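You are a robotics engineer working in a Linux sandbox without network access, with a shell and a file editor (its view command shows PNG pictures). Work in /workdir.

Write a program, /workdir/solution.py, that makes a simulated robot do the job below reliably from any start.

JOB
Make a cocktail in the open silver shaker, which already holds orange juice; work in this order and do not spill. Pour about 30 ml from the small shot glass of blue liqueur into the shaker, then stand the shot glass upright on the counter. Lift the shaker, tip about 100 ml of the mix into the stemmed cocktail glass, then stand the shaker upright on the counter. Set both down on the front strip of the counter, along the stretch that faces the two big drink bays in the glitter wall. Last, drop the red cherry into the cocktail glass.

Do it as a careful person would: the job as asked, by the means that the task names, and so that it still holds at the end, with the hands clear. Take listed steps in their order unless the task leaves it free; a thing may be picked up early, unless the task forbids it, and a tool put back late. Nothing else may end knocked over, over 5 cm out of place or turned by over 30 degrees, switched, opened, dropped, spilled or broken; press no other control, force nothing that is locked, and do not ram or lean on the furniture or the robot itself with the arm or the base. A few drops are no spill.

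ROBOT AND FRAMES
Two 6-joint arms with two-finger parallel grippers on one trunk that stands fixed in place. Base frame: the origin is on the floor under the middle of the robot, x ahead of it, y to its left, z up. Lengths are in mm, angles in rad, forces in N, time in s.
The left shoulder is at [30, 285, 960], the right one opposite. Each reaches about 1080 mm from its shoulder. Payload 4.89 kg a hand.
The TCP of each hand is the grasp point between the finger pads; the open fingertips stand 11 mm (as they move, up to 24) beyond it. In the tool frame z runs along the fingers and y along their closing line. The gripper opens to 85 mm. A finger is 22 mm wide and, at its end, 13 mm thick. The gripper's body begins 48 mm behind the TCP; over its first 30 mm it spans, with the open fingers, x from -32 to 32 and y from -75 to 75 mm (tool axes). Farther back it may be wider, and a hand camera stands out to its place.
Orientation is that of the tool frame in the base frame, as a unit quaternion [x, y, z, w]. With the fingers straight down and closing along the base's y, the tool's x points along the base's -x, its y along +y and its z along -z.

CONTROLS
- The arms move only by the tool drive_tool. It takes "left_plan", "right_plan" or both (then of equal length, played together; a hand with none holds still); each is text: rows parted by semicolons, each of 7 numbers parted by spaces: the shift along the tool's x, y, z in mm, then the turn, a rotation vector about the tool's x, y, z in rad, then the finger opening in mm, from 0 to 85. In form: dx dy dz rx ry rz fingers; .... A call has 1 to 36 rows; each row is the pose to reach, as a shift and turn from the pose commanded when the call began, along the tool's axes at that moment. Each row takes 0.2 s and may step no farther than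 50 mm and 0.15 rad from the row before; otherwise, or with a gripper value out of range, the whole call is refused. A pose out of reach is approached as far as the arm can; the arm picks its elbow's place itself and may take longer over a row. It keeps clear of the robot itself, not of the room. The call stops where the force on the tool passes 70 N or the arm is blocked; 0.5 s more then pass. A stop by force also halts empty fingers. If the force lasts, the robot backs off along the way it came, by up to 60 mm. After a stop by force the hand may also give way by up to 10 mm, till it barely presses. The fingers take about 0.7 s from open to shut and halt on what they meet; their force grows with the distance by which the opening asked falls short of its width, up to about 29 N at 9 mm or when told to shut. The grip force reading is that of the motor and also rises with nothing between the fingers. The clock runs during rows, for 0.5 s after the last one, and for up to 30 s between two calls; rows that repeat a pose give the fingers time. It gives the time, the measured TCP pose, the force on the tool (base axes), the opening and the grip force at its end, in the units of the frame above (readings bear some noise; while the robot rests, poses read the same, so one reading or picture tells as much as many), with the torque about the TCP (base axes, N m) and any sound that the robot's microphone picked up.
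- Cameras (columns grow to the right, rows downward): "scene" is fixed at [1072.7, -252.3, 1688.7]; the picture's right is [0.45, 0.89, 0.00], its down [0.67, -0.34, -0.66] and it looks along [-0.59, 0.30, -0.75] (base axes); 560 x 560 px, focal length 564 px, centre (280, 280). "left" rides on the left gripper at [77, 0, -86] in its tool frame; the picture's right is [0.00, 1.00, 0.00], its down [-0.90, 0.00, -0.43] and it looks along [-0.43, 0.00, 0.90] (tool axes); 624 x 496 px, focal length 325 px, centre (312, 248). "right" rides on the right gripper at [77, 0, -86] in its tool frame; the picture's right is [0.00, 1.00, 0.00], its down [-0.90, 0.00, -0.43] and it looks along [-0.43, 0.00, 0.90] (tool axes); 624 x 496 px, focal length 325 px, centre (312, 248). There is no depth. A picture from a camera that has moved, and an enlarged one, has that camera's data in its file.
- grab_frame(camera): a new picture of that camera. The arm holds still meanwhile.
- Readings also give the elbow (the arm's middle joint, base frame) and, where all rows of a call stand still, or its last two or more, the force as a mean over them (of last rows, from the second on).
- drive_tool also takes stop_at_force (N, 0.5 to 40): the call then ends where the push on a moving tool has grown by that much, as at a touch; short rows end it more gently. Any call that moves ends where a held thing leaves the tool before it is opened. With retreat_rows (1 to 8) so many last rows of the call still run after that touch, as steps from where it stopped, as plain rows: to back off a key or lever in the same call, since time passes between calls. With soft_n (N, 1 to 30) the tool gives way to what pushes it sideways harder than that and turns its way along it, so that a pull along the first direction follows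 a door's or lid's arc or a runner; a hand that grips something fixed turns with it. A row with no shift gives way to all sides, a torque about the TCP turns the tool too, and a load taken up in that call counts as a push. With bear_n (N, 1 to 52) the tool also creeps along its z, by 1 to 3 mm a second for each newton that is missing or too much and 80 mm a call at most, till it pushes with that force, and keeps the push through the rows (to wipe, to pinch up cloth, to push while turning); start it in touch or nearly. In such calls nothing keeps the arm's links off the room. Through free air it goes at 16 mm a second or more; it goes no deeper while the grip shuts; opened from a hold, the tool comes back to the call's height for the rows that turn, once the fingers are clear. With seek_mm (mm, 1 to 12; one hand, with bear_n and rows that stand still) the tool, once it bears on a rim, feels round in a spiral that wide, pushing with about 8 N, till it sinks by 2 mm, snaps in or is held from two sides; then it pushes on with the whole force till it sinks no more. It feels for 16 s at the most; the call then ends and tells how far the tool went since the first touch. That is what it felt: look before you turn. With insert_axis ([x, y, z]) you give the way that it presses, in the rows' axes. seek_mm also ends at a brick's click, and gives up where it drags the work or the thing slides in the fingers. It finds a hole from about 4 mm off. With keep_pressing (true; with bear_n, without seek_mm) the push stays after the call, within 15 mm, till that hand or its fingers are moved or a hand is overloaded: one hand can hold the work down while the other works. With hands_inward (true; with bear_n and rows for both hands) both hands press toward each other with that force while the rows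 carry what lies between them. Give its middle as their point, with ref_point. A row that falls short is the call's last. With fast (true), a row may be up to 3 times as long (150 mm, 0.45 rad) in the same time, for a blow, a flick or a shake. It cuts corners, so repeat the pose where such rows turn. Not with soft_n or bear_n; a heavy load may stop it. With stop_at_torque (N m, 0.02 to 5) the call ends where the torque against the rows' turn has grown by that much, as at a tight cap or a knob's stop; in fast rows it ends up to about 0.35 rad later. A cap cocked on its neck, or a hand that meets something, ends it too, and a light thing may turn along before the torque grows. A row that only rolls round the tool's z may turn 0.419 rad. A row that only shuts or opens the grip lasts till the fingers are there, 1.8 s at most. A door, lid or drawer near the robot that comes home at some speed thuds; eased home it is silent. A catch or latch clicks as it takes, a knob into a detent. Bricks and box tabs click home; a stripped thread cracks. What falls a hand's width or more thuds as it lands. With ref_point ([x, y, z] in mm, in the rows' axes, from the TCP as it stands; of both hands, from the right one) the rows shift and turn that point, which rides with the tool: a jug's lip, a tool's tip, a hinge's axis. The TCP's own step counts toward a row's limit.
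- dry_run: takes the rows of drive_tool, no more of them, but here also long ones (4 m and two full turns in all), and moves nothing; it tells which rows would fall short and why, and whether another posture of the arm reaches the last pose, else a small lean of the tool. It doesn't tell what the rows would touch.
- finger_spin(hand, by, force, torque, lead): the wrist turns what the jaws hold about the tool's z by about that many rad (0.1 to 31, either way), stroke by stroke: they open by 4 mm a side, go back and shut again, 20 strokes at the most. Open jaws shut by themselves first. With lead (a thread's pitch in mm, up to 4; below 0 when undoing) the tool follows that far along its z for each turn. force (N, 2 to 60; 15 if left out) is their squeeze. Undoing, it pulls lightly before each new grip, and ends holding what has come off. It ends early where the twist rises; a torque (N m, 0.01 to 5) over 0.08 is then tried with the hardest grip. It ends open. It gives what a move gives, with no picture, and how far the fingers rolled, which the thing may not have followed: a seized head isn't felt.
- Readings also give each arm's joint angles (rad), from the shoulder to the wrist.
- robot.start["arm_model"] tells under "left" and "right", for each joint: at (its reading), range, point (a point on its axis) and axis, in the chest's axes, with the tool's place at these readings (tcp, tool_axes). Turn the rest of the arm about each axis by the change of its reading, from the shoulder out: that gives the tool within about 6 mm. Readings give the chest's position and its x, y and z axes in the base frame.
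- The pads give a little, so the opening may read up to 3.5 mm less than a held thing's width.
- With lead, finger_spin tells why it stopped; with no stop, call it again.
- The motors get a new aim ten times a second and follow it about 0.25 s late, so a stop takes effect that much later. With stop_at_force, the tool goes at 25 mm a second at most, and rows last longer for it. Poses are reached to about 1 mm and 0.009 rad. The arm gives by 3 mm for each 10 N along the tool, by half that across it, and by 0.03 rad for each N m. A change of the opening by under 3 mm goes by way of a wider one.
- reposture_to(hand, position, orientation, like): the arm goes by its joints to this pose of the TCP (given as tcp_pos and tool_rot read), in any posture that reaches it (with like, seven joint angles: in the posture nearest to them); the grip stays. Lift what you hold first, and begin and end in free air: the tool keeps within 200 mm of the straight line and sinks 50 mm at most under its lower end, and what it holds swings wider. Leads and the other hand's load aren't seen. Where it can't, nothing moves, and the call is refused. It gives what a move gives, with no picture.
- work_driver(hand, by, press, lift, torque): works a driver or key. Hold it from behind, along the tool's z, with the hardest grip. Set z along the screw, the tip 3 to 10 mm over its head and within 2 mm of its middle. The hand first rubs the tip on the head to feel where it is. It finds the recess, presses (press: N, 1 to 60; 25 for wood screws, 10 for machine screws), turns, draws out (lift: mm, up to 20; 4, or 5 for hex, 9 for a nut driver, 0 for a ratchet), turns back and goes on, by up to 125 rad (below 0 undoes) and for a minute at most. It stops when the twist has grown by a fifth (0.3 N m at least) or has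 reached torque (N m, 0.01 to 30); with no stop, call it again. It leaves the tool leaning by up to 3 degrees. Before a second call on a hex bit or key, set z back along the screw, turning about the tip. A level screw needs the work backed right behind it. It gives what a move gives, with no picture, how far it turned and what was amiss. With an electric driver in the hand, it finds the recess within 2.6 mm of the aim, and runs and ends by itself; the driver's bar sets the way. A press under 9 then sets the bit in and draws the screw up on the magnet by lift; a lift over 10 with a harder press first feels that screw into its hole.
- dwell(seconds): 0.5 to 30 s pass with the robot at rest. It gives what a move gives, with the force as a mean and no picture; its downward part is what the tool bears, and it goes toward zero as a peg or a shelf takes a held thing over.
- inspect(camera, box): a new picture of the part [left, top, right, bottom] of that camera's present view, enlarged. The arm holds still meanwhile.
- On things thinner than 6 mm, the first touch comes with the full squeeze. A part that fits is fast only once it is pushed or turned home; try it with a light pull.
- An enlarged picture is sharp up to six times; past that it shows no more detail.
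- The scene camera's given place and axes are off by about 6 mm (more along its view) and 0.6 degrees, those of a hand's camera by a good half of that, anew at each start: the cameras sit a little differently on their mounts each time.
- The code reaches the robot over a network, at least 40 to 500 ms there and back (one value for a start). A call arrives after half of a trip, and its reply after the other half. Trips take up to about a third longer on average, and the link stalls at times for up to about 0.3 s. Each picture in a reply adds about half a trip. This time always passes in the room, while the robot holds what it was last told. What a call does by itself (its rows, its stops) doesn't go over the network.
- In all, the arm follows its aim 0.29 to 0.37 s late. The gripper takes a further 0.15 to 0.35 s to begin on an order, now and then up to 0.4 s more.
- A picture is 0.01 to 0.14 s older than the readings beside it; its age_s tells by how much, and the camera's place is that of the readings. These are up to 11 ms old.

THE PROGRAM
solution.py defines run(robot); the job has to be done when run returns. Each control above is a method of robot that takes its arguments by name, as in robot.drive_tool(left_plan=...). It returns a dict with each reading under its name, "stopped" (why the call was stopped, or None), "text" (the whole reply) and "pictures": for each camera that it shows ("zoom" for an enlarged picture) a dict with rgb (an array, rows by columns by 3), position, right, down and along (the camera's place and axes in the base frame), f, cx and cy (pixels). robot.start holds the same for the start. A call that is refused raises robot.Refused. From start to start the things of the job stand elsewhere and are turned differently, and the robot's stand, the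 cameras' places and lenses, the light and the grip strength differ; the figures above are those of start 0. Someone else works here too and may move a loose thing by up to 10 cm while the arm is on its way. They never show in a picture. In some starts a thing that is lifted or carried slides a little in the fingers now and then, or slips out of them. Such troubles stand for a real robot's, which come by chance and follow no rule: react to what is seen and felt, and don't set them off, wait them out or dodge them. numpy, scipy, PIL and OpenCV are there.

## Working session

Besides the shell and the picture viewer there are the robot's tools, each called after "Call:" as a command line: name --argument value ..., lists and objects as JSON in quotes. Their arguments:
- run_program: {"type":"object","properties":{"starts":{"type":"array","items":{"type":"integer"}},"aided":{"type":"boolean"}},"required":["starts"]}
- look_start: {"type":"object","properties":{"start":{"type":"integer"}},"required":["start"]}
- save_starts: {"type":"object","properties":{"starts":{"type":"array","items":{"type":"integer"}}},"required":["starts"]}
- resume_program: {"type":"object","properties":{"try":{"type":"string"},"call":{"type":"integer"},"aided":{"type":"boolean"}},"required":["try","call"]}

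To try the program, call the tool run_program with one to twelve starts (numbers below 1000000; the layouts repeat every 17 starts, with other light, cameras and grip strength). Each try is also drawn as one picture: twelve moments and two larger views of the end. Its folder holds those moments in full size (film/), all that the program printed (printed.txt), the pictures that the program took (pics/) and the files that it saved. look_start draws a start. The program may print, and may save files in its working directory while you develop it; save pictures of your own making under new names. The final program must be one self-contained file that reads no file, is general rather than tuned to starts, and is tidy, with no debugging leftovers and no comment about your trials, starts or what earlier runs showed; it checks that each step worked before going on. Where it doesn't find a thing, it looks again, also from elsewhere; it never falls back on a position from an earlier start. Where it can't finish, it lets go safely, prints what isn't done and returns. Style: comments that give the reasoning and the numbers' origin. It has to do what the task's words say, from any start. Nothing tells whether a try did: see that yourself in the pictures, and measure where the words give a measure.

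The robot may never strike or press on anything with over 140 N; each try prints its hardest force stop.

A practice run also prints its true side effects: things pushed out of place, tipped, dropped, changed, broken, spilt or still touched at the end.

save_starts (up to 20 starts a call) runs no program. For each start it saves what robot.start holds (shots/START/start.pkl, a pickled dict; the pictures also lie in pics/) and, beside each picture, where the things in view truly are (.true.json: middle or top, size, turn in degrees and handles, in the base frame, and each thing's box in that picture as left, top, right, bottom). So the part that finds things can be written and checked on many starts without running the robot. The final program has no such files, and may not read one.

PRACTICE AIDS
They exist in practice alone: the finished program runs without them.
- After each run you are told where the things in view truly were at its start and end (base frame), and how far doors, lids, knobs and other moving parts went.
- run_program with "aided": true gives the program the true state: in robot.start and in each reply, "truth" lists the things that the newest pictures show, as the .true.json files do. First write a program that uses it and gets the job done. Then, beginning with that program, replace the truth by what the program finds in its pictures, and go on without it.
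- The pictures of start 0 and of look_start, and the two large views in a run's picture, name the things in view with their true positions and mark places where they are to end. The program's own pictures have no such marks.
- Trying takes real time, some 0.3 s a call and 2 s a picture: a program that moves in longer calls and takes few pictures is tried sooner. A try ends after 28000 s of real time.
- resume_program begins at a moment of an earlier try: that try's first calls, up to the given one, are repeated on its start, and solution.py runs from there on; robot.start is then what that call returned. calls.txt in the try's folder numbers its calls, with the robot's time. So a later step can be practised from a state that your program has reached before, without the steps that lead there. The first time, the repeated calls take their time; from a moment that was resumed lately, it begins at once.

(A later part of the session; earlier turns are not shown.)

```bash
cd /workdir && cat dev/p2_see.py
```

```text
# --------------------------------------------------------------------- seeing

class View:
    """One picture with its camera's pose."""

    def __init__(self, picture, shift=0.0):
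        self.rgb = np.asarray(picture["rgb"], np.float32)
        self.position = np.asarray(picture["position"], float) + shift
        self.axes = np.array([picture[k] for k in ("right", "down", "along")], float)
        self.f = picture["f"]
        self.centre = np.array([picture["cx"], picture["cy"]], float)
        self.clear = np.ones(self.rgb.shape[:2], np.uint8)  # 0 where the hand is in the way
        self.grey = self.rgb.mean(axis=2)

    def project(self, points):
        d = (np.asarray(points, float) - self.position) @ self.axes.T
        return self.centre + self.f * d[..., :2] / np.maximum(d[..., 2:], 1.0)

    def on_level(self, pixel, z):
        """Where the ray through a pixel meets the level z above the counter."""
        ray = np.append((np.asarray(pixel) - self.centre) / self.f, 1.0) @ self.axes
        return self.position + ray * (COUNTER + z - self.position[2]) / ray[2]

    def sample(self, image, points):
        """The image's values at a 2-D array of points; pixel k spans k to k + 1."""
        uv = (self.project(points) - 0.5).astype(np.float32)
        return cv2.remap(image, uv[..., 0], uv[..., 1], cv2.INTER_LINEAR,
                         borderMode=cv2.BORDER_REPLICATE)

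    def shows(self, points):
        uv = (self.project(points) - 0.5).astype(np.float32)
        return cv2.remap(self.clear, uv[..., 0], uv[..., 1], cv2.INTER_NEAREST) > 0

    def hide(self, points):
        """Mark the outline of these points as hidden."""
        points = points[(points - self.position) @ self.axes[2] > 5]
        if len(points) > 2:
            uv = np.clip(self.project(points), -20000, 20000).astype(np.int32)
            cv2.fillConvexPoly(self.clear, cv2.convexHull(uv), 0)


class Grid:
    """A patch of the counter, sampled evenly: rows run along x, columns along y."""

    def __init__(self, low, high, step):
        self.low, self.step = np.asarray(low, float), step
        self.x = np.arange(low[0], high[0], step)
        self.y = np.arange(low[1], high[1], step)

    def points(self, z):
        x, y = np.meshgrid(self.x, self.y, indexing="ij")
        return np.stack([x, y, np.full_like(x, COUNTER + z)], axis=-1)

    def place(self, index):
        return self.low + self.step * np.asarray(index, float)


def mount_error(views, position, rot):
    """Offset of a hand camera from its given place, in the tool's axes.

    The open pads, 115 mm from the lens, move by 3 px for each mm of offset.
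    Their outline is fitted to the brightest value of each pixel over several
    pictures, in which the dark pads stand against the white counter. The
    views are those of one hand; position and rot belong to the first.
    """
    view = views[0]
    image = np.log(np.max([v.grey for v in views], axis=0) + 20)
    t = np.linspace(0, 1, 14)[:, None]
    # Edges of the 22 x 37.5 mm pad, each with the way out of it.
    edges = [((10.0, 44.0, 10.0), (10.0, 49.0, 10.0), (0.5, 0, 0.87)),
             ((6.0, 42.5, 11.0), (-6.0, 42.5, 11.0), (0, -1, 0)),
             ((-11.0, 42.5, 4.0), (-11.0, 42.5, -23.0), (-0.5, -0.87, 0))]
    edge = np.vstack([np.add(a, t * np.subtract(b, a)) for a, b, _ in edges])
    out = np.repeat([o for _, _, o in edges], len(t), axis=0)
    edge, out = (np.vstack([a, a * [1, -1, 1]]) for a in (edge, out))

    def contrast(shifts, reach, smooth):
        outer, inner = (view.sample(smooth, position + (edge + s * out - shifts[:, None]) @ rot.T)
                        for s in (reach, -reach))
        return np.clip(outer - inner, -0.5, 1.2).mean(axis=1)

    best = np.zeros(3)
    for span, reach, blur in ((8.0, 1.2, 2.0), (2.0, 0.6, 1.0), (0.6, 0.5, 1.0)):
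        line = np.linspace(-span, span, 15)  # the error is largest along the view
        shifts = best + np.stack(np.meshgrid(line, line, 1.6 * line), axis=-1).reshape(-1, 3)
        score = contrast(shifts, reach, cv2.GaussianBlur(image, (0, 0), blur))
        best = shifts[score.argmax()]
    return best if score.max() > 0.25 else np.zeros(3)


def rim_scores(views, kind, grid):
    """How well a rim of this kind fits at each place of the grid, 0 to 1.

    Each picture is laid on the level of the rim, where the rim is a circle of
    known size. The score is the share of that circle along which an edge runs,
    of either sign and however faint, so glass counts as much as steel. Only a
    rim at the right height falls on one place in all the views.
    """
    r = RIM_LINE[kind]
    n = int((r + 4) / grid.step) + 2
    pad = n * grid.step
    wide = Grid(grid.low - pad, (grid.x[-1] + pad + 1, grid.y[-1] + pad + 1), grid.step)
    points = wide.points(height(kind))
    i, j = np.mgrid[-n:n + 1, -n:n + 1] * grid.step
    ring = np.exp(-0.5 * ((np.hypot(i, j) - r) / max(0.8, 0.7 * grid.step)) ** 2)
    ring = (ring / ring.sum()).astype(np.float32)
    angle = 2 * np.arctan2(j, i).astype(np.float32)
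    along, across, seen = (np.zeros(points.shape[:2], np.float32) for _ in range(3))
    for view in views:
        # Smooth a picture that is finer than the grid, so thin lines are not skipped.
        fine = view.f * grid.step / np.linalg.norm(points.mean(axis=(0, 1)) - view.position)
        image = cv2.GaussianBlur(np.log(view.grey + 25), (0, 0), max(0.5, 0.45 * fine))
        flat = view.sample(image, points)
        shown = cv2.erode(view.shows(points).astype(np.uint8), np.ones((5, 5), np.uint8))
        gi, gj = (cv2.Sobel(flat, cv2.CV_32F, *k, scale=0.125 / grid.step) for k in ((0, 1), (1, 0)))
        a, b, power = (cv2.GaussianBlur(m, (0, 0), max(0.7, 0.6 / grid.step))
                       for m in (gi * gi - gj * gj, 2 * gi * gj, gi * gi + gj * gj))
        weight = shown / (power + 0.02 ** 2)  # grain and shadows stay under 2 % a mm
        along += a * weight
        across += b * weight
        seen += shown
    fit = cv2.filter2D(along, -1, ring * np.cos(angle)) + cv2.filter2D(across, -1, ring * np.sin(angle))
    cover = cv2.filter2D(seen, -1, ring)
    # A place seen only in part, or by few of several views, counts for less.
    score = fit / (np.maximum(cover, 0.6) + (0.3 if len(views) > 1 else 0.0))
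    return score[n:n + len(grid.x), n:n + len(grid.y)]


def peaks(score, grid, least, apart, most):
    """The best places of a score map, as (xy, score), between the grid's points."""
    score, found = score.copy(), []
    ii, jj = np.indices(score.shape)
    while len(found) < most and score.max() > least:
        i, j = np.unravel_index(score.argmax(), score.shape)
        distance = np.hypot(ii - i, jj - j) * grid.step
        weight = np.maximum(score - 0.85 * score[i, j], 0) * (distance < 4)
        found.append((grid.place(ndimage.center_of_mass(weight)), float(score[i, j])))
        score[distance < apart] = 0
    return found


def colour_mask(view, kind):
    """Pixels of the deep blue liqueur or the red cherry; ratios outlast a colour cast."""
    r, g, b = cv2.split(cv2.GaussianBlur(view.rgb, (0, 0), 0.7))
    if kind == SHOT:
        mask = (b > 1.9 * g + 8) & (b > 2.0 * r + 8)
    else:
        mask = (r > 2.3 * g + 12) & (r > 2.0 * b + 12)
    return (mask & (view.clear > 0)).astype(np.uint8)


def colour_spots(view, kind, z):
    """Patches of a thing's colour, as (xy on level z, width in mm, light share round it)."""
    mask = colour_mask(view, kind)
    mask = cv2.morphologyEx(mask, cv2.MORPH_CLOSE, np.ones((3 + 2 * int(view.f / 300),) * 2, np.uint8))
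    light = view.grey > 0.4 * np.percentile(view.grey, 85)
    spots = []
    for outline in cv2.findContours(mask, cv2.RETR_EXTERNAL, cv2.CHAIN_APPROX_NONE)[0]:
        if len(outline) < 8:
            continue
        patch = cv2.fillConvexPoly(np.zeros_like(mask), cv2.convexHull(outline), 1)
        row, column = ndimage.center_of_mass(patch)
        point = view.on_level((column + 0.5, row + 0.5), z)
        depth = (point - view.position) @ view.axes[2]
        if depth <= 0:
            continue
        pixels = 2 * math.sqrt(patch.sum() / math.pi)
        slant = depth / np.linalg.norm(point - view.position)  # off the axis a ball is stretched
        gap = ndimage.distance_transform_edt(patch == 0)
        around = (gap > 0.25 * pixels) & (gap < 0.7 * pixels) & (view.clear > 0)
        spots.append((point[:2], pixels * depth / view.f * math.sqrt(slant),
                      float(light[around].mean()) if around.any() else 0.0))
    return spots


def find_by_colour(views, kind, low, high):
    """Where most views show the liqueur or the cherry within a box, or None."""
    # The size and the light counter round it rule out knobs, buttons and mirror images.
    z, widths = (34.0, (22, 70)) if kind == SHOT else (9.5, (13, 26))
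    places = [xy for view in views for xy, width, light in colour_spots(view, kind, z)
              if widths[0] < width < widths[1] and light > (0.2 if kind == SHOT else 0.4)
              and np.all(xy > low) and np.all(xy < high)]
    if not places:
        return None
    places = np.array(places)
    together = np.linalg.norm(places[:, None] - places, axis=2) < 18
    return np.median(places[together[together.sum(axis=1).argmax()]], axis=0)


def find(views, kind, low, high, step):
    """The place of one of the job's things within a box, or None."""
    least = 0.42
    if kind in (SHOT, CHERRY):
        xy = find_by_colour(views, kind, low, high)
        if xy is None or kind == CHERRY:
            return xy
        low, high, step, least = xy - 16, xy + 16, min(step, 0.7), 0.25
    grid = Grid(low, high, step)
    best = peaks(rim_scores(views, kind, grid), grid, least, 30, 1)
    return best[0][0] if best else None


def front_edge(views):
    """The x of the counter's front edge: where dark floor and doors give way to white."""
    grid = Grid((380, -500), (800, 600), 2.0)
    points, edges = grid.points(0), []
    for view in views:
        flat, shown = view.sample(view.grey, points), view.shows(points)
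        if shown.sum() < 1000:
            continue
        light = flat > 0.45 * np.percentile(flat[shown], 85)
        for j in range(0, len(grid.y), 5):
            for i in np.flatnonzero(light[1:, j] & ~light[:-1, j]) + 1:
                # 10 mm dark, then 50 mm light: a drawer's handle is far thinner.
                if i >= 5 and shown[i - 5:i + 25, j].all() and light[i:i + 25, j].all():
                    if not light[i - 5:i, j].any():
                        edges.append(grid.x[i])
                    break
    return float(np.median(edges)) if len(edges) > 20 else None


def bay_stretch(view):
    """The y from and to which the two big drink bays reach, or None.

    They are dark openings 640 mm wide and up to 530 mm over the counter, with
    a bright pillar of 130 mm between them and at either side. That pattern is
    sought along the wall, and at the wall's distance.
    """
    y = np.arange(-1400.0, 2000.0, 10.0)
    yy, zz = np.meshgrid(y, COUNTER + np.arange(130.0, 480.0, 10.0))
    offset = np.abs(np.arange(-820.0, 821.0, 10.0))
    parts = [offset < 60, (offset > 715), (offset > 80) & (offset < 690), (offset > 590) & (offset < 700)]
    pattern = sum(sign * part / part.sum() for sign, part in zip((1, 1, -1, -1), parts)) / 2
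    best = (0.0, None)
    for wall in np.arange(1700.0, 2700.0, 40.0):
        band = view.sample(view.grey, np.stack([np.full_like(yy, wall), yy, zz], axis=-1))
        score = np.correlate(np.log(band + 10).mean(axis=0), pattern, "valid")
        best = max(best, (score.max(), y[score.argmax() + len(pattern) // 2]), key=lambda b: b[0])
    return (best[1] - 705, best[1] + 705) if best[0] > 0.55 else None


def low_clutter(views, grid):
    """Height of the flat things (spoon, coasters, control box) over the grid.

    A place is taken where every view that sees it shows something dark, coloured
    or sharp-edged; what a tall thing merely hides differs between the views.
    The height is a bound: steep from the outline inward, up to the 45 mm of
    the control box, the tallest of them.
    """
    points = grid.points(5)
    free, seen = (np.zeros(points.shape[:2], bool) for _ in range(2))
    for view in views:
        flat, shown = view.sample(view.rgb, points), view.shows(points)
        if shown.sum() < 1000:
            continue
        flat = flat / np.percentile(flat[shown], 70, axis=0)
        grey = flat.mean(axis=2)
        tint = np.ptp(flat, axis=2) / (flat.max(axis=2) + 0.05)
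        log = np.log(grey + 0.1)
        edge = cv2.morphologyEx(log, cv2.MORPH_CLOSE, np.ones((7, 7), np.uint8)) - log
        # Grey counts only beside black, as on the control box's side: else it is a shadow.
        black = ndimage.binary_opening(grey < 0.3, np.ones((7, 7)))
        taken = (grey < 0.3) | (tint > 0.25) | (edge > 0.25)
        taken |= (grey < 0.6) & ndimage.binary_dilation(black, iterations=int(30 / grid.step))
        taken = ndimage.binary_closing(taken, np.ones((5, 5)))
        free |= shown & ~ndimage.binary_dilation(taken)
        seen |= shown
    taken = ndimage.binary_fill_holes(seen & ~free)
    taken = ndimage.binary_opening(taken, np.ones((2, 2)))
    inward = (ndimage.distance_transform_edt(taken) - 1) * grid.step
    return np.where(taken, np.clip(2.5 * inward, 3, 45), 0.0), seen


def bowl_level(view, xy):
    """How high the drink stands in the cocktail glass, seen in over the near rim.

    The far wall is followed upward along a fan of lines; the level is where
    the drink's yellow ends on most of them. None for an empty glass.
    """
    away = math.atan2(xy[1] - view.position[1], xy[0] - view.position[0])
    fan = np.array([heading(away + a) for a in np.radians(np.arange(-60, 61, 4))])
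    z = np.arange(88.0, 139.0, 0.25)
    wall = at(xy, 0) + z[:, None, None] * UP + np.interp(z, *BOWL)[:, None, None] * fan
    r, g, b = np.moveaxis(view.sample(cv2.GaussianBlur(view.rgb, (0, 0), 1.0), wall), -1, 0)
    # The mix has next to no blue; the cork of a coaster behind it has half as much as red.
    yellow = np.clip(((np.minimum(r, g) - b) / (np.maximum(r, g) + 15) - 0.3) / 0.2, 0, 1)
    reach = 16  # rows: 4 mm below the level must be yellow, 4 mm above it not
    step = ndimage.correlate1d(yellow, np.r_[np.ones(reach), 0, -np.ones(reach)] / reach, axis=0)
    sure = step.max(axis=0) > 0.5
    return float(np.median(z[step.argmax(axis=0)][sure])) if sure.sum() >= 8 else None


def shot_level(view, base, rot):
    """How high the liqueur stands in the upright shot glass, seen from its side, or None."""
    toward = rot.T @ (view.position - base)
    fan = np.array([heading(math.atan2(toward[1], toward[0]) + a) for a in np.radians(np.arange(-40, 41, 4))])
    z = np.arange(8.0, 62.0, 0.25)
    wall = z[:, None, None] * UP + np.interp(z, *HOLLOW[SHOT])[:, None, None] * fan
    r, g, b = np.moveaxis(view.sample(view.rgb, base + wall @ rot.T), -1, 0)
    blue = np.clip(np.median((b - np.maximum(r, g)) / (b + 15), axis=1), 0, 1)
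    step = ndimage.correlate1d(blue, np.r_[np.ones(8), 0, -np.ones(8)] / 8)
    return float(z[step.argmax()]) if step.max() > 0.12 else None
```

```bash
cd /workdir && cat dev/p3_plan.py
```

```text
# ------------------------------------------------------- the robot's geometry

# The left arm of robot.start["arm_model"]; the right one is its mirror image.
SHOULDER = np.array([60.0, 420.0, 960.0])
UPPER_ARM, FOREARM, WRIST_OFFSET, WRIST, TOOL = 425.0, 392.0, 134.0, 100.0, 242.0
JOINT_LOW = np.array([-2.967, -1.658, 0.035, -1.152, -2.967, -3.054])
JOINT_HIGH = np.array([2.967, 1.955, 2.862, 4.765, 2.967, 3.054])
MIRROR = np.diag([1.0, -1.0, 1.0])
CAMERA, CAMERA_LEAN = np.array([77.0, 0.0, -86.0]), rad(25.5)
OPEN = 85.0

Pose = namedtuple("Pose", "p R")
# A held thing: the middle of its foot and its axes, in the tool's frame.
Load = namedtuple("Load", "kind offset rot")


def tool_rot(azimuth, pitch, flipped):
    """Fingers toward an azimuth and pitched down. In the wrist's flipped posture,
    which suits a level hand, the camera is on top; otherwise it is underneath."""
    z = math.cos(pitch) * heading(azimuth) - math.sin(pitch) * UP
    x = (math.sin(pitch) * heading(azimuth) + math.cos(pitch) * UP) * (1 if flipped else -1)
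    return np.column_stack([x, np.cross(z, x), z])


def shifted(pose, shift):
    return Pose(pose.p + shift, pose.R)


def solve_arm(side, flipped, pose):
    """Joint angles for a pose and balls (x, y, z, radius) round the links, or None."""
    mirror = np.eye(3) if side == "left" else MIRROR
    p, rot = mirror @ pose.p, mirror @ pose.R @ mirror
    wrist = p - TOOL * rot[:, 2]
    w = wrist - SHOULDER
    span = math.hypot(w[0], w[1])
    if span < WRIST_OFFSET + 50:
        return None
    pan = math.atan2(w[1], w[0]) + math.asin(WRIST_OFFSET / span)
    out, across = heading(pan), heading(pan + math.pi / 2)
    # In the arm's plane the wrist turns about y, x and z in turn.
    q = np.array([out, across, UP]) @ rot * [-1, 1, -1]
    a, b, c = math.atan2(q[0, 2], q[2, 2]), math.asin(np.clip(-q[1, 2], -1, 1)), math.atan2(q[1, 0], q[1, 1])
    if flipped:
        a, b, c = a + math.pi, -math.pi - b, c + math.pi
    u, v = w @ out - WRIST * math.cos(a), w[2] + WRIST * math.sin(a)
    cosine = (u * u + v * v - UPPER_ARM ** 2 - FOREARM ** 2) / (2 * UPPER_ARM * FOREARM)
    if abs(cosine) > 1:
        return None
    bend = math.acos(cosine)
    lift = math.atan2(u, v) - math.atan2(FOREARM * math.sin(bend), UPPER_ARM + FOREARM * math.cos(bend))
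    joints = np.array([-pan, lift, bend, wrap(lift + bend - a, 1.8), wrap(b + math.pi / 2), wrap(c)])
    elbow = SHOULDER + UPPER_ARM * (math.sin(lift) * out + math.cos(lift) * UP)
    end = SHOULDER + u * out + v * UP
    knee = end - WRIST_OFFSET * across
    inner = -WRIST_OFFSET * across
    balls = [(SHOULDER, 75), (SHOULDER + inner, 75), ((SHOULDER + elbow) / 2 + inner, 55),
             (elbow + inner, 70), (elbow, 70)]
    balls += [(elbow + t * (end - elbow), 45) for t in (0.25, 0.45, 0.65, 0.82)]
    balls += [(end, 56), ((end + knee) / 2, 48), (knee, 56), ((knee + wrist) / 2, 46), (wrist, 52),
              (p - 190 * rot[:, 2], 42), (p - 145 * rot[:, 2], 44)]
    return joints, np.array([[*(mirror @ centre), r] for centre, r in balls])


def joint_room(joints):
    """The least angle to a joint's end, a stretched elbow or a wrist in line."""
    return min((joints - JOINT_LOW).min(), (JOINT_HIGH - joints).min(),
               joints[2] - 0.2, abs(math.sin(joints[4])) - 0.25)


def fingertip(opening):
    """The fingers swing on arcs, so they reach farther beyond the TCP as they shut."""
    return float(np.interp(opening, (0, 20, 47, 71, 85), (24, 23.5, 20.5, 15.5, 11)))


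@functools.lru_cache(maxsize=None)
def hand_parts(opening):
    """Points on the boxes that bound the hand, in the tool's frame, the fingers first.

    Sizes are from the robot's description and from pictures of the hand; the
    knuckles stay 75 mm out however far the fingers shut.
    """
    gap, tip = opening / 2, fingertip(opening)
    side = [((-11, 11), (gap, gap + 13), (tip - 38, tip)),
            ((-14, 14), (gap, gap + 18), (tip - 50, tip - 32)),
            ((-19, 19), (gap - 6, gap + 32), (tip - 68, tip - 46)),
            ((-14, 14), (42, 75), (-95, -40))]
    boxes = [(x, (s * y[0], s * y[1]), z) for x, y, z in side for s in (1, -1)]
    boxes += [((-32, 32), (-42, 42), (-80, -48)), ((-38, 38), (-42, 42), (-130, -80)),
              ((-70, -38), (-24, 24), (-135, -80)), ((60, 98), (-16, 16), (-120, -78))]
    parts = []
    for k, box in enumerate(boxes):
        lines = [np.linspace(a, b, int(abs(b - a) / (13 if k < 2 else 22)) + 2) for a, b in box]
        parts.append(np.stack(np.meshgrid(*lines), axis=-1).reshape(-1, 3))
    return parts


@functools.lru_cache(maxsize=None)
def skin(kind):
    """Points on a thing's outside, in its own frame."""
    rings = np.linspace(0, height(kind), int(height(kind) / 16) + 2)
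    return np.array([z * UP + radius(kind, z) * heading(a)
                     for z in rings for a in np.linspace(0, 2 * math.pi, 16, endpoint=False)])


def load_points(load, pose):
    return pose.p + (load.offset + skin(load.kind) @ load.rot.T) @ pose.R.T


def holding_at(load, foot, rot):
    """The tool's pose that puts a held thing's foot and axes there."""
    tool = rot @ load.rot.T
    return Pose(foot - tool @ load.offset, tool)


def pour_pose(load, azimuth, side, lip, tilt):
    """The held vessel tilted toward azimuth + side, the low point of its rim at lip."""
    way = heading(azimuth + side)
    lean = turn(tilt * np.cross(UP, way))
    foot = lip - lean @ (height(load.kind) * UP + SHAPES[load.kind].r[-1] * way)
    return holding_at(load, foot, lean @ turn(azimuth * UP))


def between(a, b, other_way=False):
    """A straight move as (function of 0..1, length, angle); it swings about the
    vertical as far as it can, so what is held upright stays upright."""
    x, y, z, w = Rotation.from_matrix(b.R @ a.R.T).as_quat()
    swing = wrap(2 * math.atan2(z, w))
    if other_way:
        swing -= math.copysign(2 * math.pi, swing)
    rest = Rotation.from_matrix(turn(-swing * UP) @ b.R @ a.R.T).as_rotvec()
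    return (lambda t: Pose(a.p + t * (b.p - a.p), turn(t * swing * UP) @ turn(t * rest) @ a.R),
            float(np.linalg.norm(b.p - a.p)), math.hypot(swing, np.linalg.norm(rest)))


# ------------------------------------------------------------------- planning

# How an arm is set for a move: its posture, the fingers' opening, what it holds.
Setup = namedtuple("Setup", "side flipped opening load")
Grasp = namedtuple("Grasp", "setup load pose look")
Pour = namedtuple("Pour", "azimuth side raised")

CEILING = 1560.0  # the bottles hang from about 1650 mm up
BLOCKED = -1000.0
TILT_CLEAR = rad(55)  # the shaker, about a quarter full, stays dry-lipped up to here
SHOT_TILT_MOST, SHAKER_TILT_MOST = rad(62), rad(85)


def park_pose(side, flipped):
    """High up before the arm's own shoulder, clear of the counter and the other arm."""
    y = 430.0 if side == "left" else -430.0
    if flipped:
        return Pose(np.array([520.0, 0.8 * y, 1150.0]), tool_rot(0, 0.55, True))
    return Pose(np.array([450.0, y, 1210.0]), tool_rot(0, rad(90), False))


def arm_balls(setup, pose):
    """Balls round an arm with its hand and load, for the other arm to keep off."""
    hand = [(0, 0, -15, 58), (0, 40, -60, 48), (0, -40, -60, 48), (-25, 0, -105, 55), (75, 0, -100, 35)]
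    hand = np.array(hand, float)
    if setup.load:
        z = np.linspace(0, height(setup.load.kind), 4)
        centres = setup.load.offset + np.outer(z, setup.load.rot[:, 2])
        hand = np.vstack([hand, np.column_stack([centres, radius(setup.load.kind, z) + 4])])
    hand[:, :3] = pose.p + hand[:, :3] @ pose.R.T
    solved = solve_arm(setup.side, setup.flipped, pose)
    return np.vstack([solved[1], hand]) if solved else hand


def ball_gap(a, b):
    return float((np.linalg.norm(a[:, None, :3] - b[:, :3], axis=2) - a[:, 3:] - b[:, 3]).min())


def bearing(side, xy):
    """The azimuth in which an arm points when its wrist is near xy."""
    sign = 1 if side == "left" else -1
    x, y = xy[0] - SHOULDER[0], sign * xy[1] - SHOULDER[1]
    return sign * (math.atan2(y, x) + math.asin(WRIST_OFFSET / math.hypot(x, y)))


def camera_pose(target, azimuth, elevation, distance, flipped):
    """The tool's pose whose camera has the target 14 degrees above its middle, clear of the fingers."""
    lean = (CAMERA_LEAN - rad(14)) * (-1 if flipped else 1)
    rot = tool_rot(azimuth, elevation + lean, flipped)
    ray = math.cos(elevation) * heading(azimuth) - math.sin(elevation) * UP
    return Pose(target - distance * ray - rot @ CAMERA, rot)


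class Bar:
    """What is known of the counter, and the plans that fit among the things on it."""

    def __init__(self, edge, bays):
        self.edge, self.bays = edge, bays
        self.low, self.high = np.array([edge - 10, -600.0]), np.array([edge + 500, 700.0])
        self.grid = Grid(self.low, self.high, 2.0)
        self.things = {}  # the job's things that stand on the counter: kind -> xy
        self.others = []  # (kind, xy) of the tumblers and the jigger
        self.flat = []  # (height, distance over the grid to what is flat and that high)
        self.seen = None

    def map_clutter(self, views):
        grid = Grid(self.low, self.high, 1.5)
        self.others = [(kind, xy) for kind in ("tumbler", "jigger")
                       for xy, _ in peaks(rim_scores(views, kind, grid), grid, 0.44, 40, 5)
                       if all(np.linalg.norm(xy - place) > 25 for place in self.things.values())]
        heights, self.seen = low_clutter(views, self.grid)
        xy = self.grid.points(0)[..., :2]
        heights[xy[..., 0] < self.edge + 25] = 0
        for kind, place in self.things.items():  # these move, and have shapes of their own
            heights[np.linalg.norm(xy - place, axis=2) < (15 if kind == CHERRY else 45)] = 0
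        self.flat = [(top, ndimage.distance_transform_edt(heights <= under) * self.grid.step)
                     for under, top in ((0, 6), (6, 16), (16, 30), (30, 45)) if (heights > under).any()]

    def gap_to_things(self, balls, skip=()):
        """The least distance from these balls to anything that stands on the counter."""
        balls = balls[balls[:, 2] - balls[:, 3] < COUNTER + height(SHAKER) + 45]
        if len(balls) == 0:
            return 45.0
        xy, z, r = balls[:, :2], balls[:, 2] - COUNTER, balls[:, 3]
        gap = 45.0
        for kind, place in [t for t in self.things.items() if t[0] not in skip] + self.others:
            side = np.hypot(*(xy - place).T) - radius(kind, z)
            over = z - height(kind)
            apart = np.where((side > 0) & (over > 0), np.hypot(side, over), np.maximum(side, over))
            gap = min(gap, (apart - r).min())
        index = np.round((xy - self.low) / self.grid.step).astype(int)
        i, j = np.clip(index, 0, (len(self.grid.x) - 1, len(self.grid.y) - 1)).T
        for top, distance in self.flat:
            apart = np.where(distance[i, j] > 0, np.hypot(distance[i, j], np.maximum(z - top, 0)), z - top)
            gap = min(gap, (apart - r).min())
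        return float(gap)

    def room(self, setup, poses, skip=(), rival=None):
        """The tightest clearance over some poses, up to 45 mm; BLOCKED if out of reach.

        Things named in skip are meant to be approached. rival is the other arm's balls.
        The fingers and the load may touch the counter; the rest of the arm may not.
        """
        solved = []
        for pose in poses:
            solved.append(solve_arm(setup.side, setup.flipped, pose))
            if solved[-1] is None or joint_room(solved[-1][0]) < 0.08:
                return BLOCKED
        parts = hand_parts(round(setup.opening))
        hand, fingers = np.vstack(parts), len(parts[0]) + len(parts[1])
        gap = 45.0
        for pose, (joints, links) in zip(poses, solved):
            points = pose.p + hand @ pose.R.T
            if setup.load:
                points = np.vstack([load_points(setup.load, pose), points])
            balls = np.vstack([np.column_stack([points, np.zeros(len(points))]), links[5:]])
            body = balls[len(points) - len(hand) + fingers:]
            gap = min(gap, self.gap_to_things(balls, skip), (body[:, 2] - body[:, 3]).min() - COUNTER,
                      CEILING - (links[:, 2] + links[:, 3]).max(),
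                      ball_gap(balls[:len(points):3], links[:10]) - 10,  # hand against its own arm
                      ball_gap(links[11:], links[:3]))
            if rival is not None:
                gap = min(gap, ball_gap(arm_balls(setup, pose), rival) - 25)
            if gap < -20:
                break
        return gap

    def merit(self, setup, poses, skip=(), rival=None, enough=20.0):
        """Clearance up to what is enough, with a little for being far from the joints' ends."""
        gap = self.room(setup, poses, skip, rival)
        if gap < -20:
            return BLOCKED
        ease = min(joint_room(solve_arm(setup.side, setup.flipped, pose)[0]) for pose in poses)
        return min(gap, enough) + 10 * (min(ease, 0.5) - 0.5)

    def route(self, setup, start, goal, skip=(), rival=None):
        """Straight legs from start to goal: direct, or over the things; None if there is none."""
        ends = min(self.room(setup, [pose], skip, rival) for pose in (start, goal))
        need = min(ends - 2, 20.0) if ends > BLOCKED else 10.0
        choices = [[start, goal]]
        for top in (1010.0, 1070.0, 1130.0, 1200.0):
            a, b = (shifted(pose, max(top - pose.p[2], 0) * UP) for pose in (start, goal))
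            choices.append([start, a, b, goal])
        # Far out the arm cannot rise much, so it may have to draw in first.
        choices.append([start, shifted(start, 60 * UP), park_pose(setup.side, setup.flipped), goal])
        for stops in choices[:-1] if setup.load and setup.load.kind != CHERRY else choices:
            legs = []
            for a, b in zip(stops, stops[1:]):
                for other_way in (False, True):
                    leg = move, length, angle = between(a, b, other_way)
                    poses = [move(t) for t in np.linspace(0, 1, int(max(length / 25, angle / 0.12)) + 2)[1:]]
                    if self.room(setup, poses, skip, rival) >= need:
                        legs.append(leg)
                        break
                else:
                    break
            else:
                return [leg for leg in legs if leg[1] > 0.3 or leg[2] > 0.003]
        return None

    def grasp(self, side, kind, azimuth, pitch, level):
        """The grasp of a thing with the TCP, or for the cherry the tips, at a level over the counter."""
        xy, flipped = self.things[kind], kind == SHAKER
        rot = tool_rot(azimuth, pitch, flipped)
        p = at(xy, level)
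        if kind == CHERRY:  # its middle 7 mm up the pads, which end 2.5 mm over the counter
            p = p - (fingertip(19) - 7 + 9 * math.cos(pitch)) * rot[:, 2]
        load = Load(kind, rot.T @ (at(xy, 0) - p), rot.T @ turn(azimuth * UP))
        # The last look is from close by: along the fingers, or for the shaker from over its rim.
        look = p - 70 * heading(azimuth) + (185 - level) * UP if flipped else p - 85 * rot[:, 2]
        return Grasp(Setup(side, flipped, 48.0 if kind == CHERRY else OPEN, None), load,
                     Pose(p, rot), Pose(look, rot))

    @staticmethod
    def way_in(grasp):
        """The poses from the last look to the grasp: the fingers arrive along their own axis."""
        if grasp.load.kind != SHAKER:
            return [grasp.look, grasp.pose]
        before = grasp.look.p.copy()
        before[2] = grasp.pose.p[2]
        return [grasp.look, Pose(before, grasp.pose.R), grasp.pose]

    def grasp_merit(self, grasp, rival):
        stops = self.way_in(grasp)[::-1]
        poses = [shifted(a, t * (b.p - a.p)) for a, b in zip(stops, stops[1:]) for t in (0, 0.33, 0.67)]
        poses += [grasp.look, shifted(grasp.pose, 40 * UP), shifted(grasp.pose, 110 * UP)]
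        return self.merit(grasp.setup, poses, (grasp.load.kind,), rival)

    def pour_poses(self, load, pour, tilts):
        """The tool's poses at these tilts of a pour into the vessel that is next in line."""
        way, poses = heading(pour.azimuth + pour.side), []
        for tilt in tilts:
            degrees = math.degrees(tilt)
            if load.kind == SHOT:
                # A thin stream clings to the wall and leaves from the foot, and drops fly
                # 20 mm ahead. So both lip and foot are kept over the 81 mm mouth, the foot
                # 4 mm above it.
                ahead = np.interp(degrees, (0, 15, 25, 40, 47, 55), (14, 6, 8, 16, 17, 14))
                over = 4 + height(SHOT) * math.cos(tilt) - 6.2 * math.sin(tilt)
                lip = at(self.things[SHAKER], height(SHAKER) + over)
            else:
                # The stream lands 12 mm ahead of the lip; the foot swings back before the lip sinks.
                ahead = np.interp(degrees, (0, 30, 55, 70), (-45, -30, -14, -10))
                over = np.interp(degrees, (0, 30, 55, 70, 80), (185, 110, 42, 25, 20))
                lip = at(self.things[GLASS], height(GLASS) + over)
            poses.append(pour_pose(load, pour.azimuth, pour.side, lip + ahead * way + pour.raised * UP, tilt))
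        return poses

    def best_pour(self, setup, rival, near=None):
        """(merit, Pour) for the vessel in the hand; near is the azimuth that the hand has now."""
        kind = setup.load.kind
        reach = bearing(setup.side, self.things[SHAKER if kind == SHOT else GLASS])
        if kind == SHOT:
            # Out between the fingers. Tipping a little aside leans the hand, for more reach.
            choices = [(Pour(reach + rad(a), rad(s), 0.0), 0.15 * abs(s))
                       for s in (0, 20, -20, 35, -35) for a in range(-165, 180, 15)]
            tilts, enough = np.linspace(0, SHOT_TILT_MOST, 6), 12.0
        else:
            # A roll of the wrist, so that the lower finger bears the weight.
            choices = [(Pour(reach + rad(a), rad(s), up), 0.3 * up + 0.03 * abs(a))
                       for up in (0.0, 10.0, 20.0) for s in (90, -90) for a in range(-50, 51, 10)]
            tilts, enough = np.radians((0, 15, 30, 42, 55, 62, 70, 78, 85)), 12.0
        best = (BLOCKED, None)
        for pour, cost in choices:
            if near is not None:
                cost += abs(wrap(pour.azimuth - near))
            if enough - cost <= best[0]:
                continue
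            poses = self.pour_poses(setup.load, pour, tilts)
            if kind == SHOT:  # the glass is meant to come within 4 mm, the hand is not
                poses.append(shifted(poses[0], 60 * UP))
            merit = self.merit(setup._replace(load=None) if kind == SHOT else setup, poses, (), rival, enough)
            best = max(best, (merit - cost, pour), key=lambda b: b[0])
        return best

    def best_drop(self, setup, rival):
        """(merit, pose) with the cherry just over the drink, 117 mm up, in the middle of the glass."""
        best, xy = (BLOCKED, None), self.things[GLASS]
        for pitch in (90, 75, 60):
            for a in (0, 30, -30):
                rot = tool_rot(bearing(setup.side, xy) + rad(a), rad(pitch), False)
                middle = setup.load.offset + 9.5 * setup.load.rot[:, 2]
                pose = Pose(at(xy, 138) - rot @ middle, rot)
                merit = self.merit(setup, [pose, shifted(pose, 70 * UP)], (GLASS,), rival)
                best = max(best, (merit - 0.2 * (90 - pitch) - 0.02 * abs(a), pose), key=lambda b: b[0])
        return best

    def best_grasp(self, kind, rivals):
        """The grasp that leaves most room, of those from which the thing can also be used."""
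        # The shaker is best held at its middle, where it is 72 mm wide; higher only to
        # pass over a neighbour. The shot glass is held steeply, so no finger is under its lip.
        styles = {SHOT: [(60, 33, 0), (52, 33, 3), (72, 33, 4)],
                  SHAKER: [(0, 80, 0), (6, 95, 3), (8, 112, 6)],
                  CHERRY: [(90, 9.5, 0), (78, 9.5, 3), (66, 9.5, 6)]}[kind]
        swings = range(-60, 61, 10) if kind == SHAKER else range(-150, 151, 15)
        best = (-12.0, None)
        for side in ("right", "left") if kind == CHERRY else ("left", "right"):
            reach = bearing(side, self.things[kind])
            for pitch, level, cost in styles:
                if 20 - cost <= best[0] + 1:
                    continue
                grasps = [self.grasp(side, kind, reach + rad(a), rad(pitch), level) for a in swings]
                merit, grasp = max(((self.grasp_merit(g, rivals[side]) - 0.02 * abs(a), g)
                                    for g, a in zip(grasps, swings)), key=lambda b: b[0])
                if merit - cost <= best[0] + 1:
                    continue
                held = grasp.setup._replace(load=grasp.load, opening=2 * radius(kind, level))
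                place = self.things.pop(kind)
                use = (self.best_drop(held, rivals[side])[0] - 20 if kind == CHERRY
                       else self.best_pour(held, rivals[side])[0] - 12)
                self.things[kind] = place
                best = max(best, (merit - cost + use, grasp), key=lambda b: b[0])
        return best[1]

    def on_strip(self, xy, margin=0.0):
        """Whether xy is on the front strip before the bays, which begins 30 mm in from the edge."""
        return (self.edge + 65 + margin <= xy[0] <= self.edge + 350 - margin
                and self.bays[0] + 60 + margin <= xy[1] <= self.bays[1] - 60 - margin)

    def best_stand(self, setup, near, azimuth, rival):
        """The pose in which to stand the held vessel on a free spot of the strip."""
        kind, spots = setup.load.kind, []
        for x in self.edge + np.arange(100.0, 261.0, 20.0):
            for y in np.arange(-400.0, 601.0, 25.0):
                xy = np.array([x, y])
                i, j = np.round((xy - self.low) / self.grid.step).astype(int)
                if not (self.on_strip(xy, 30) and self.seen[i, j]):
                    continue
                free = self.gap_to_things(np.column_stack([at(xy, 0) + skin(kind), np.zeros(len(skin(kind)))]))
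                # Leave the hands room at what is still to be used.
                later = [k for k in (SHAKER, GLASS, CHERRY) if k in self.things]
                crowd = sum(max(0, 230 - np.linalg.norm(xy - self.things[k])) for k in later)
                if free > 25:
                    spots.append((0.1 * crowd + 0.02 * np.linalg.norm(xy - near) - 0.3 * free, xy))
        best = (BLOCKED, None)
        for cost, xy in sorted(spots, key=lambda s: s[0]):
            if 20 - cost <= best[0] + 1:
                break
            reach = bearing(setup.side, xy)
            for a in [azimuth] + [reach + rad(s) for s in (0, 35, -35, 70, -70, 110, -110)]:
                pose = holding_at(setup.load, at(xy, 0), turn(a * UP))
                merit = min(self.merit(setup, [pose, shifted(pose, 120 * UP)], (), rival),
                            self.merit(setup._replace(load=None, opening=OPEN),
                                       [pose, shifted(pose, -75 * pose.R[:, 2])], (), rival))
                if merit > 5:
                    best = max(best, (merit - cost - abs(wrap(a - azimuth)), pose), key=lambda b: b[0])
        return best[1]

    def best_watch(self, setup, rival):
        """A pose for the free hand from which it sees into the cocktail glass past the other arm."""
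        xy = self.things[GLASS]
        target, reach = at(xy, height(GLASS)), bearing(setup.side, xy)
        rim = [target + 50 * heading(a) for a in np.arange(8) * math.pi / 4]
        best = (BLOCKED, None)
        for distance in (300, 370, 450):
            for a in range(-75, 76, 15):
                pose = camera_pose(target, reach + rad(a), rad(32), distance, setup.flipped)
                merit = self.merit(setup, [pose], (), rival, 30.0)
                if merit < 5:
                    continue
                lens = pose.p + pose.R @ CAMERA
                rays = [np.column_stack([np.linspace(lens, point, 20)[1:], np.zeros(19)]) for point in rim]
                hidden = sum(ball_gap(ray, rival) < -8 for ray in rays)
                best = max(best, (merit - 5 * hidden - 0.03 * distance - 0.02 * abs(a), pose), key=lambda b: b[0])
        return best[1]
```

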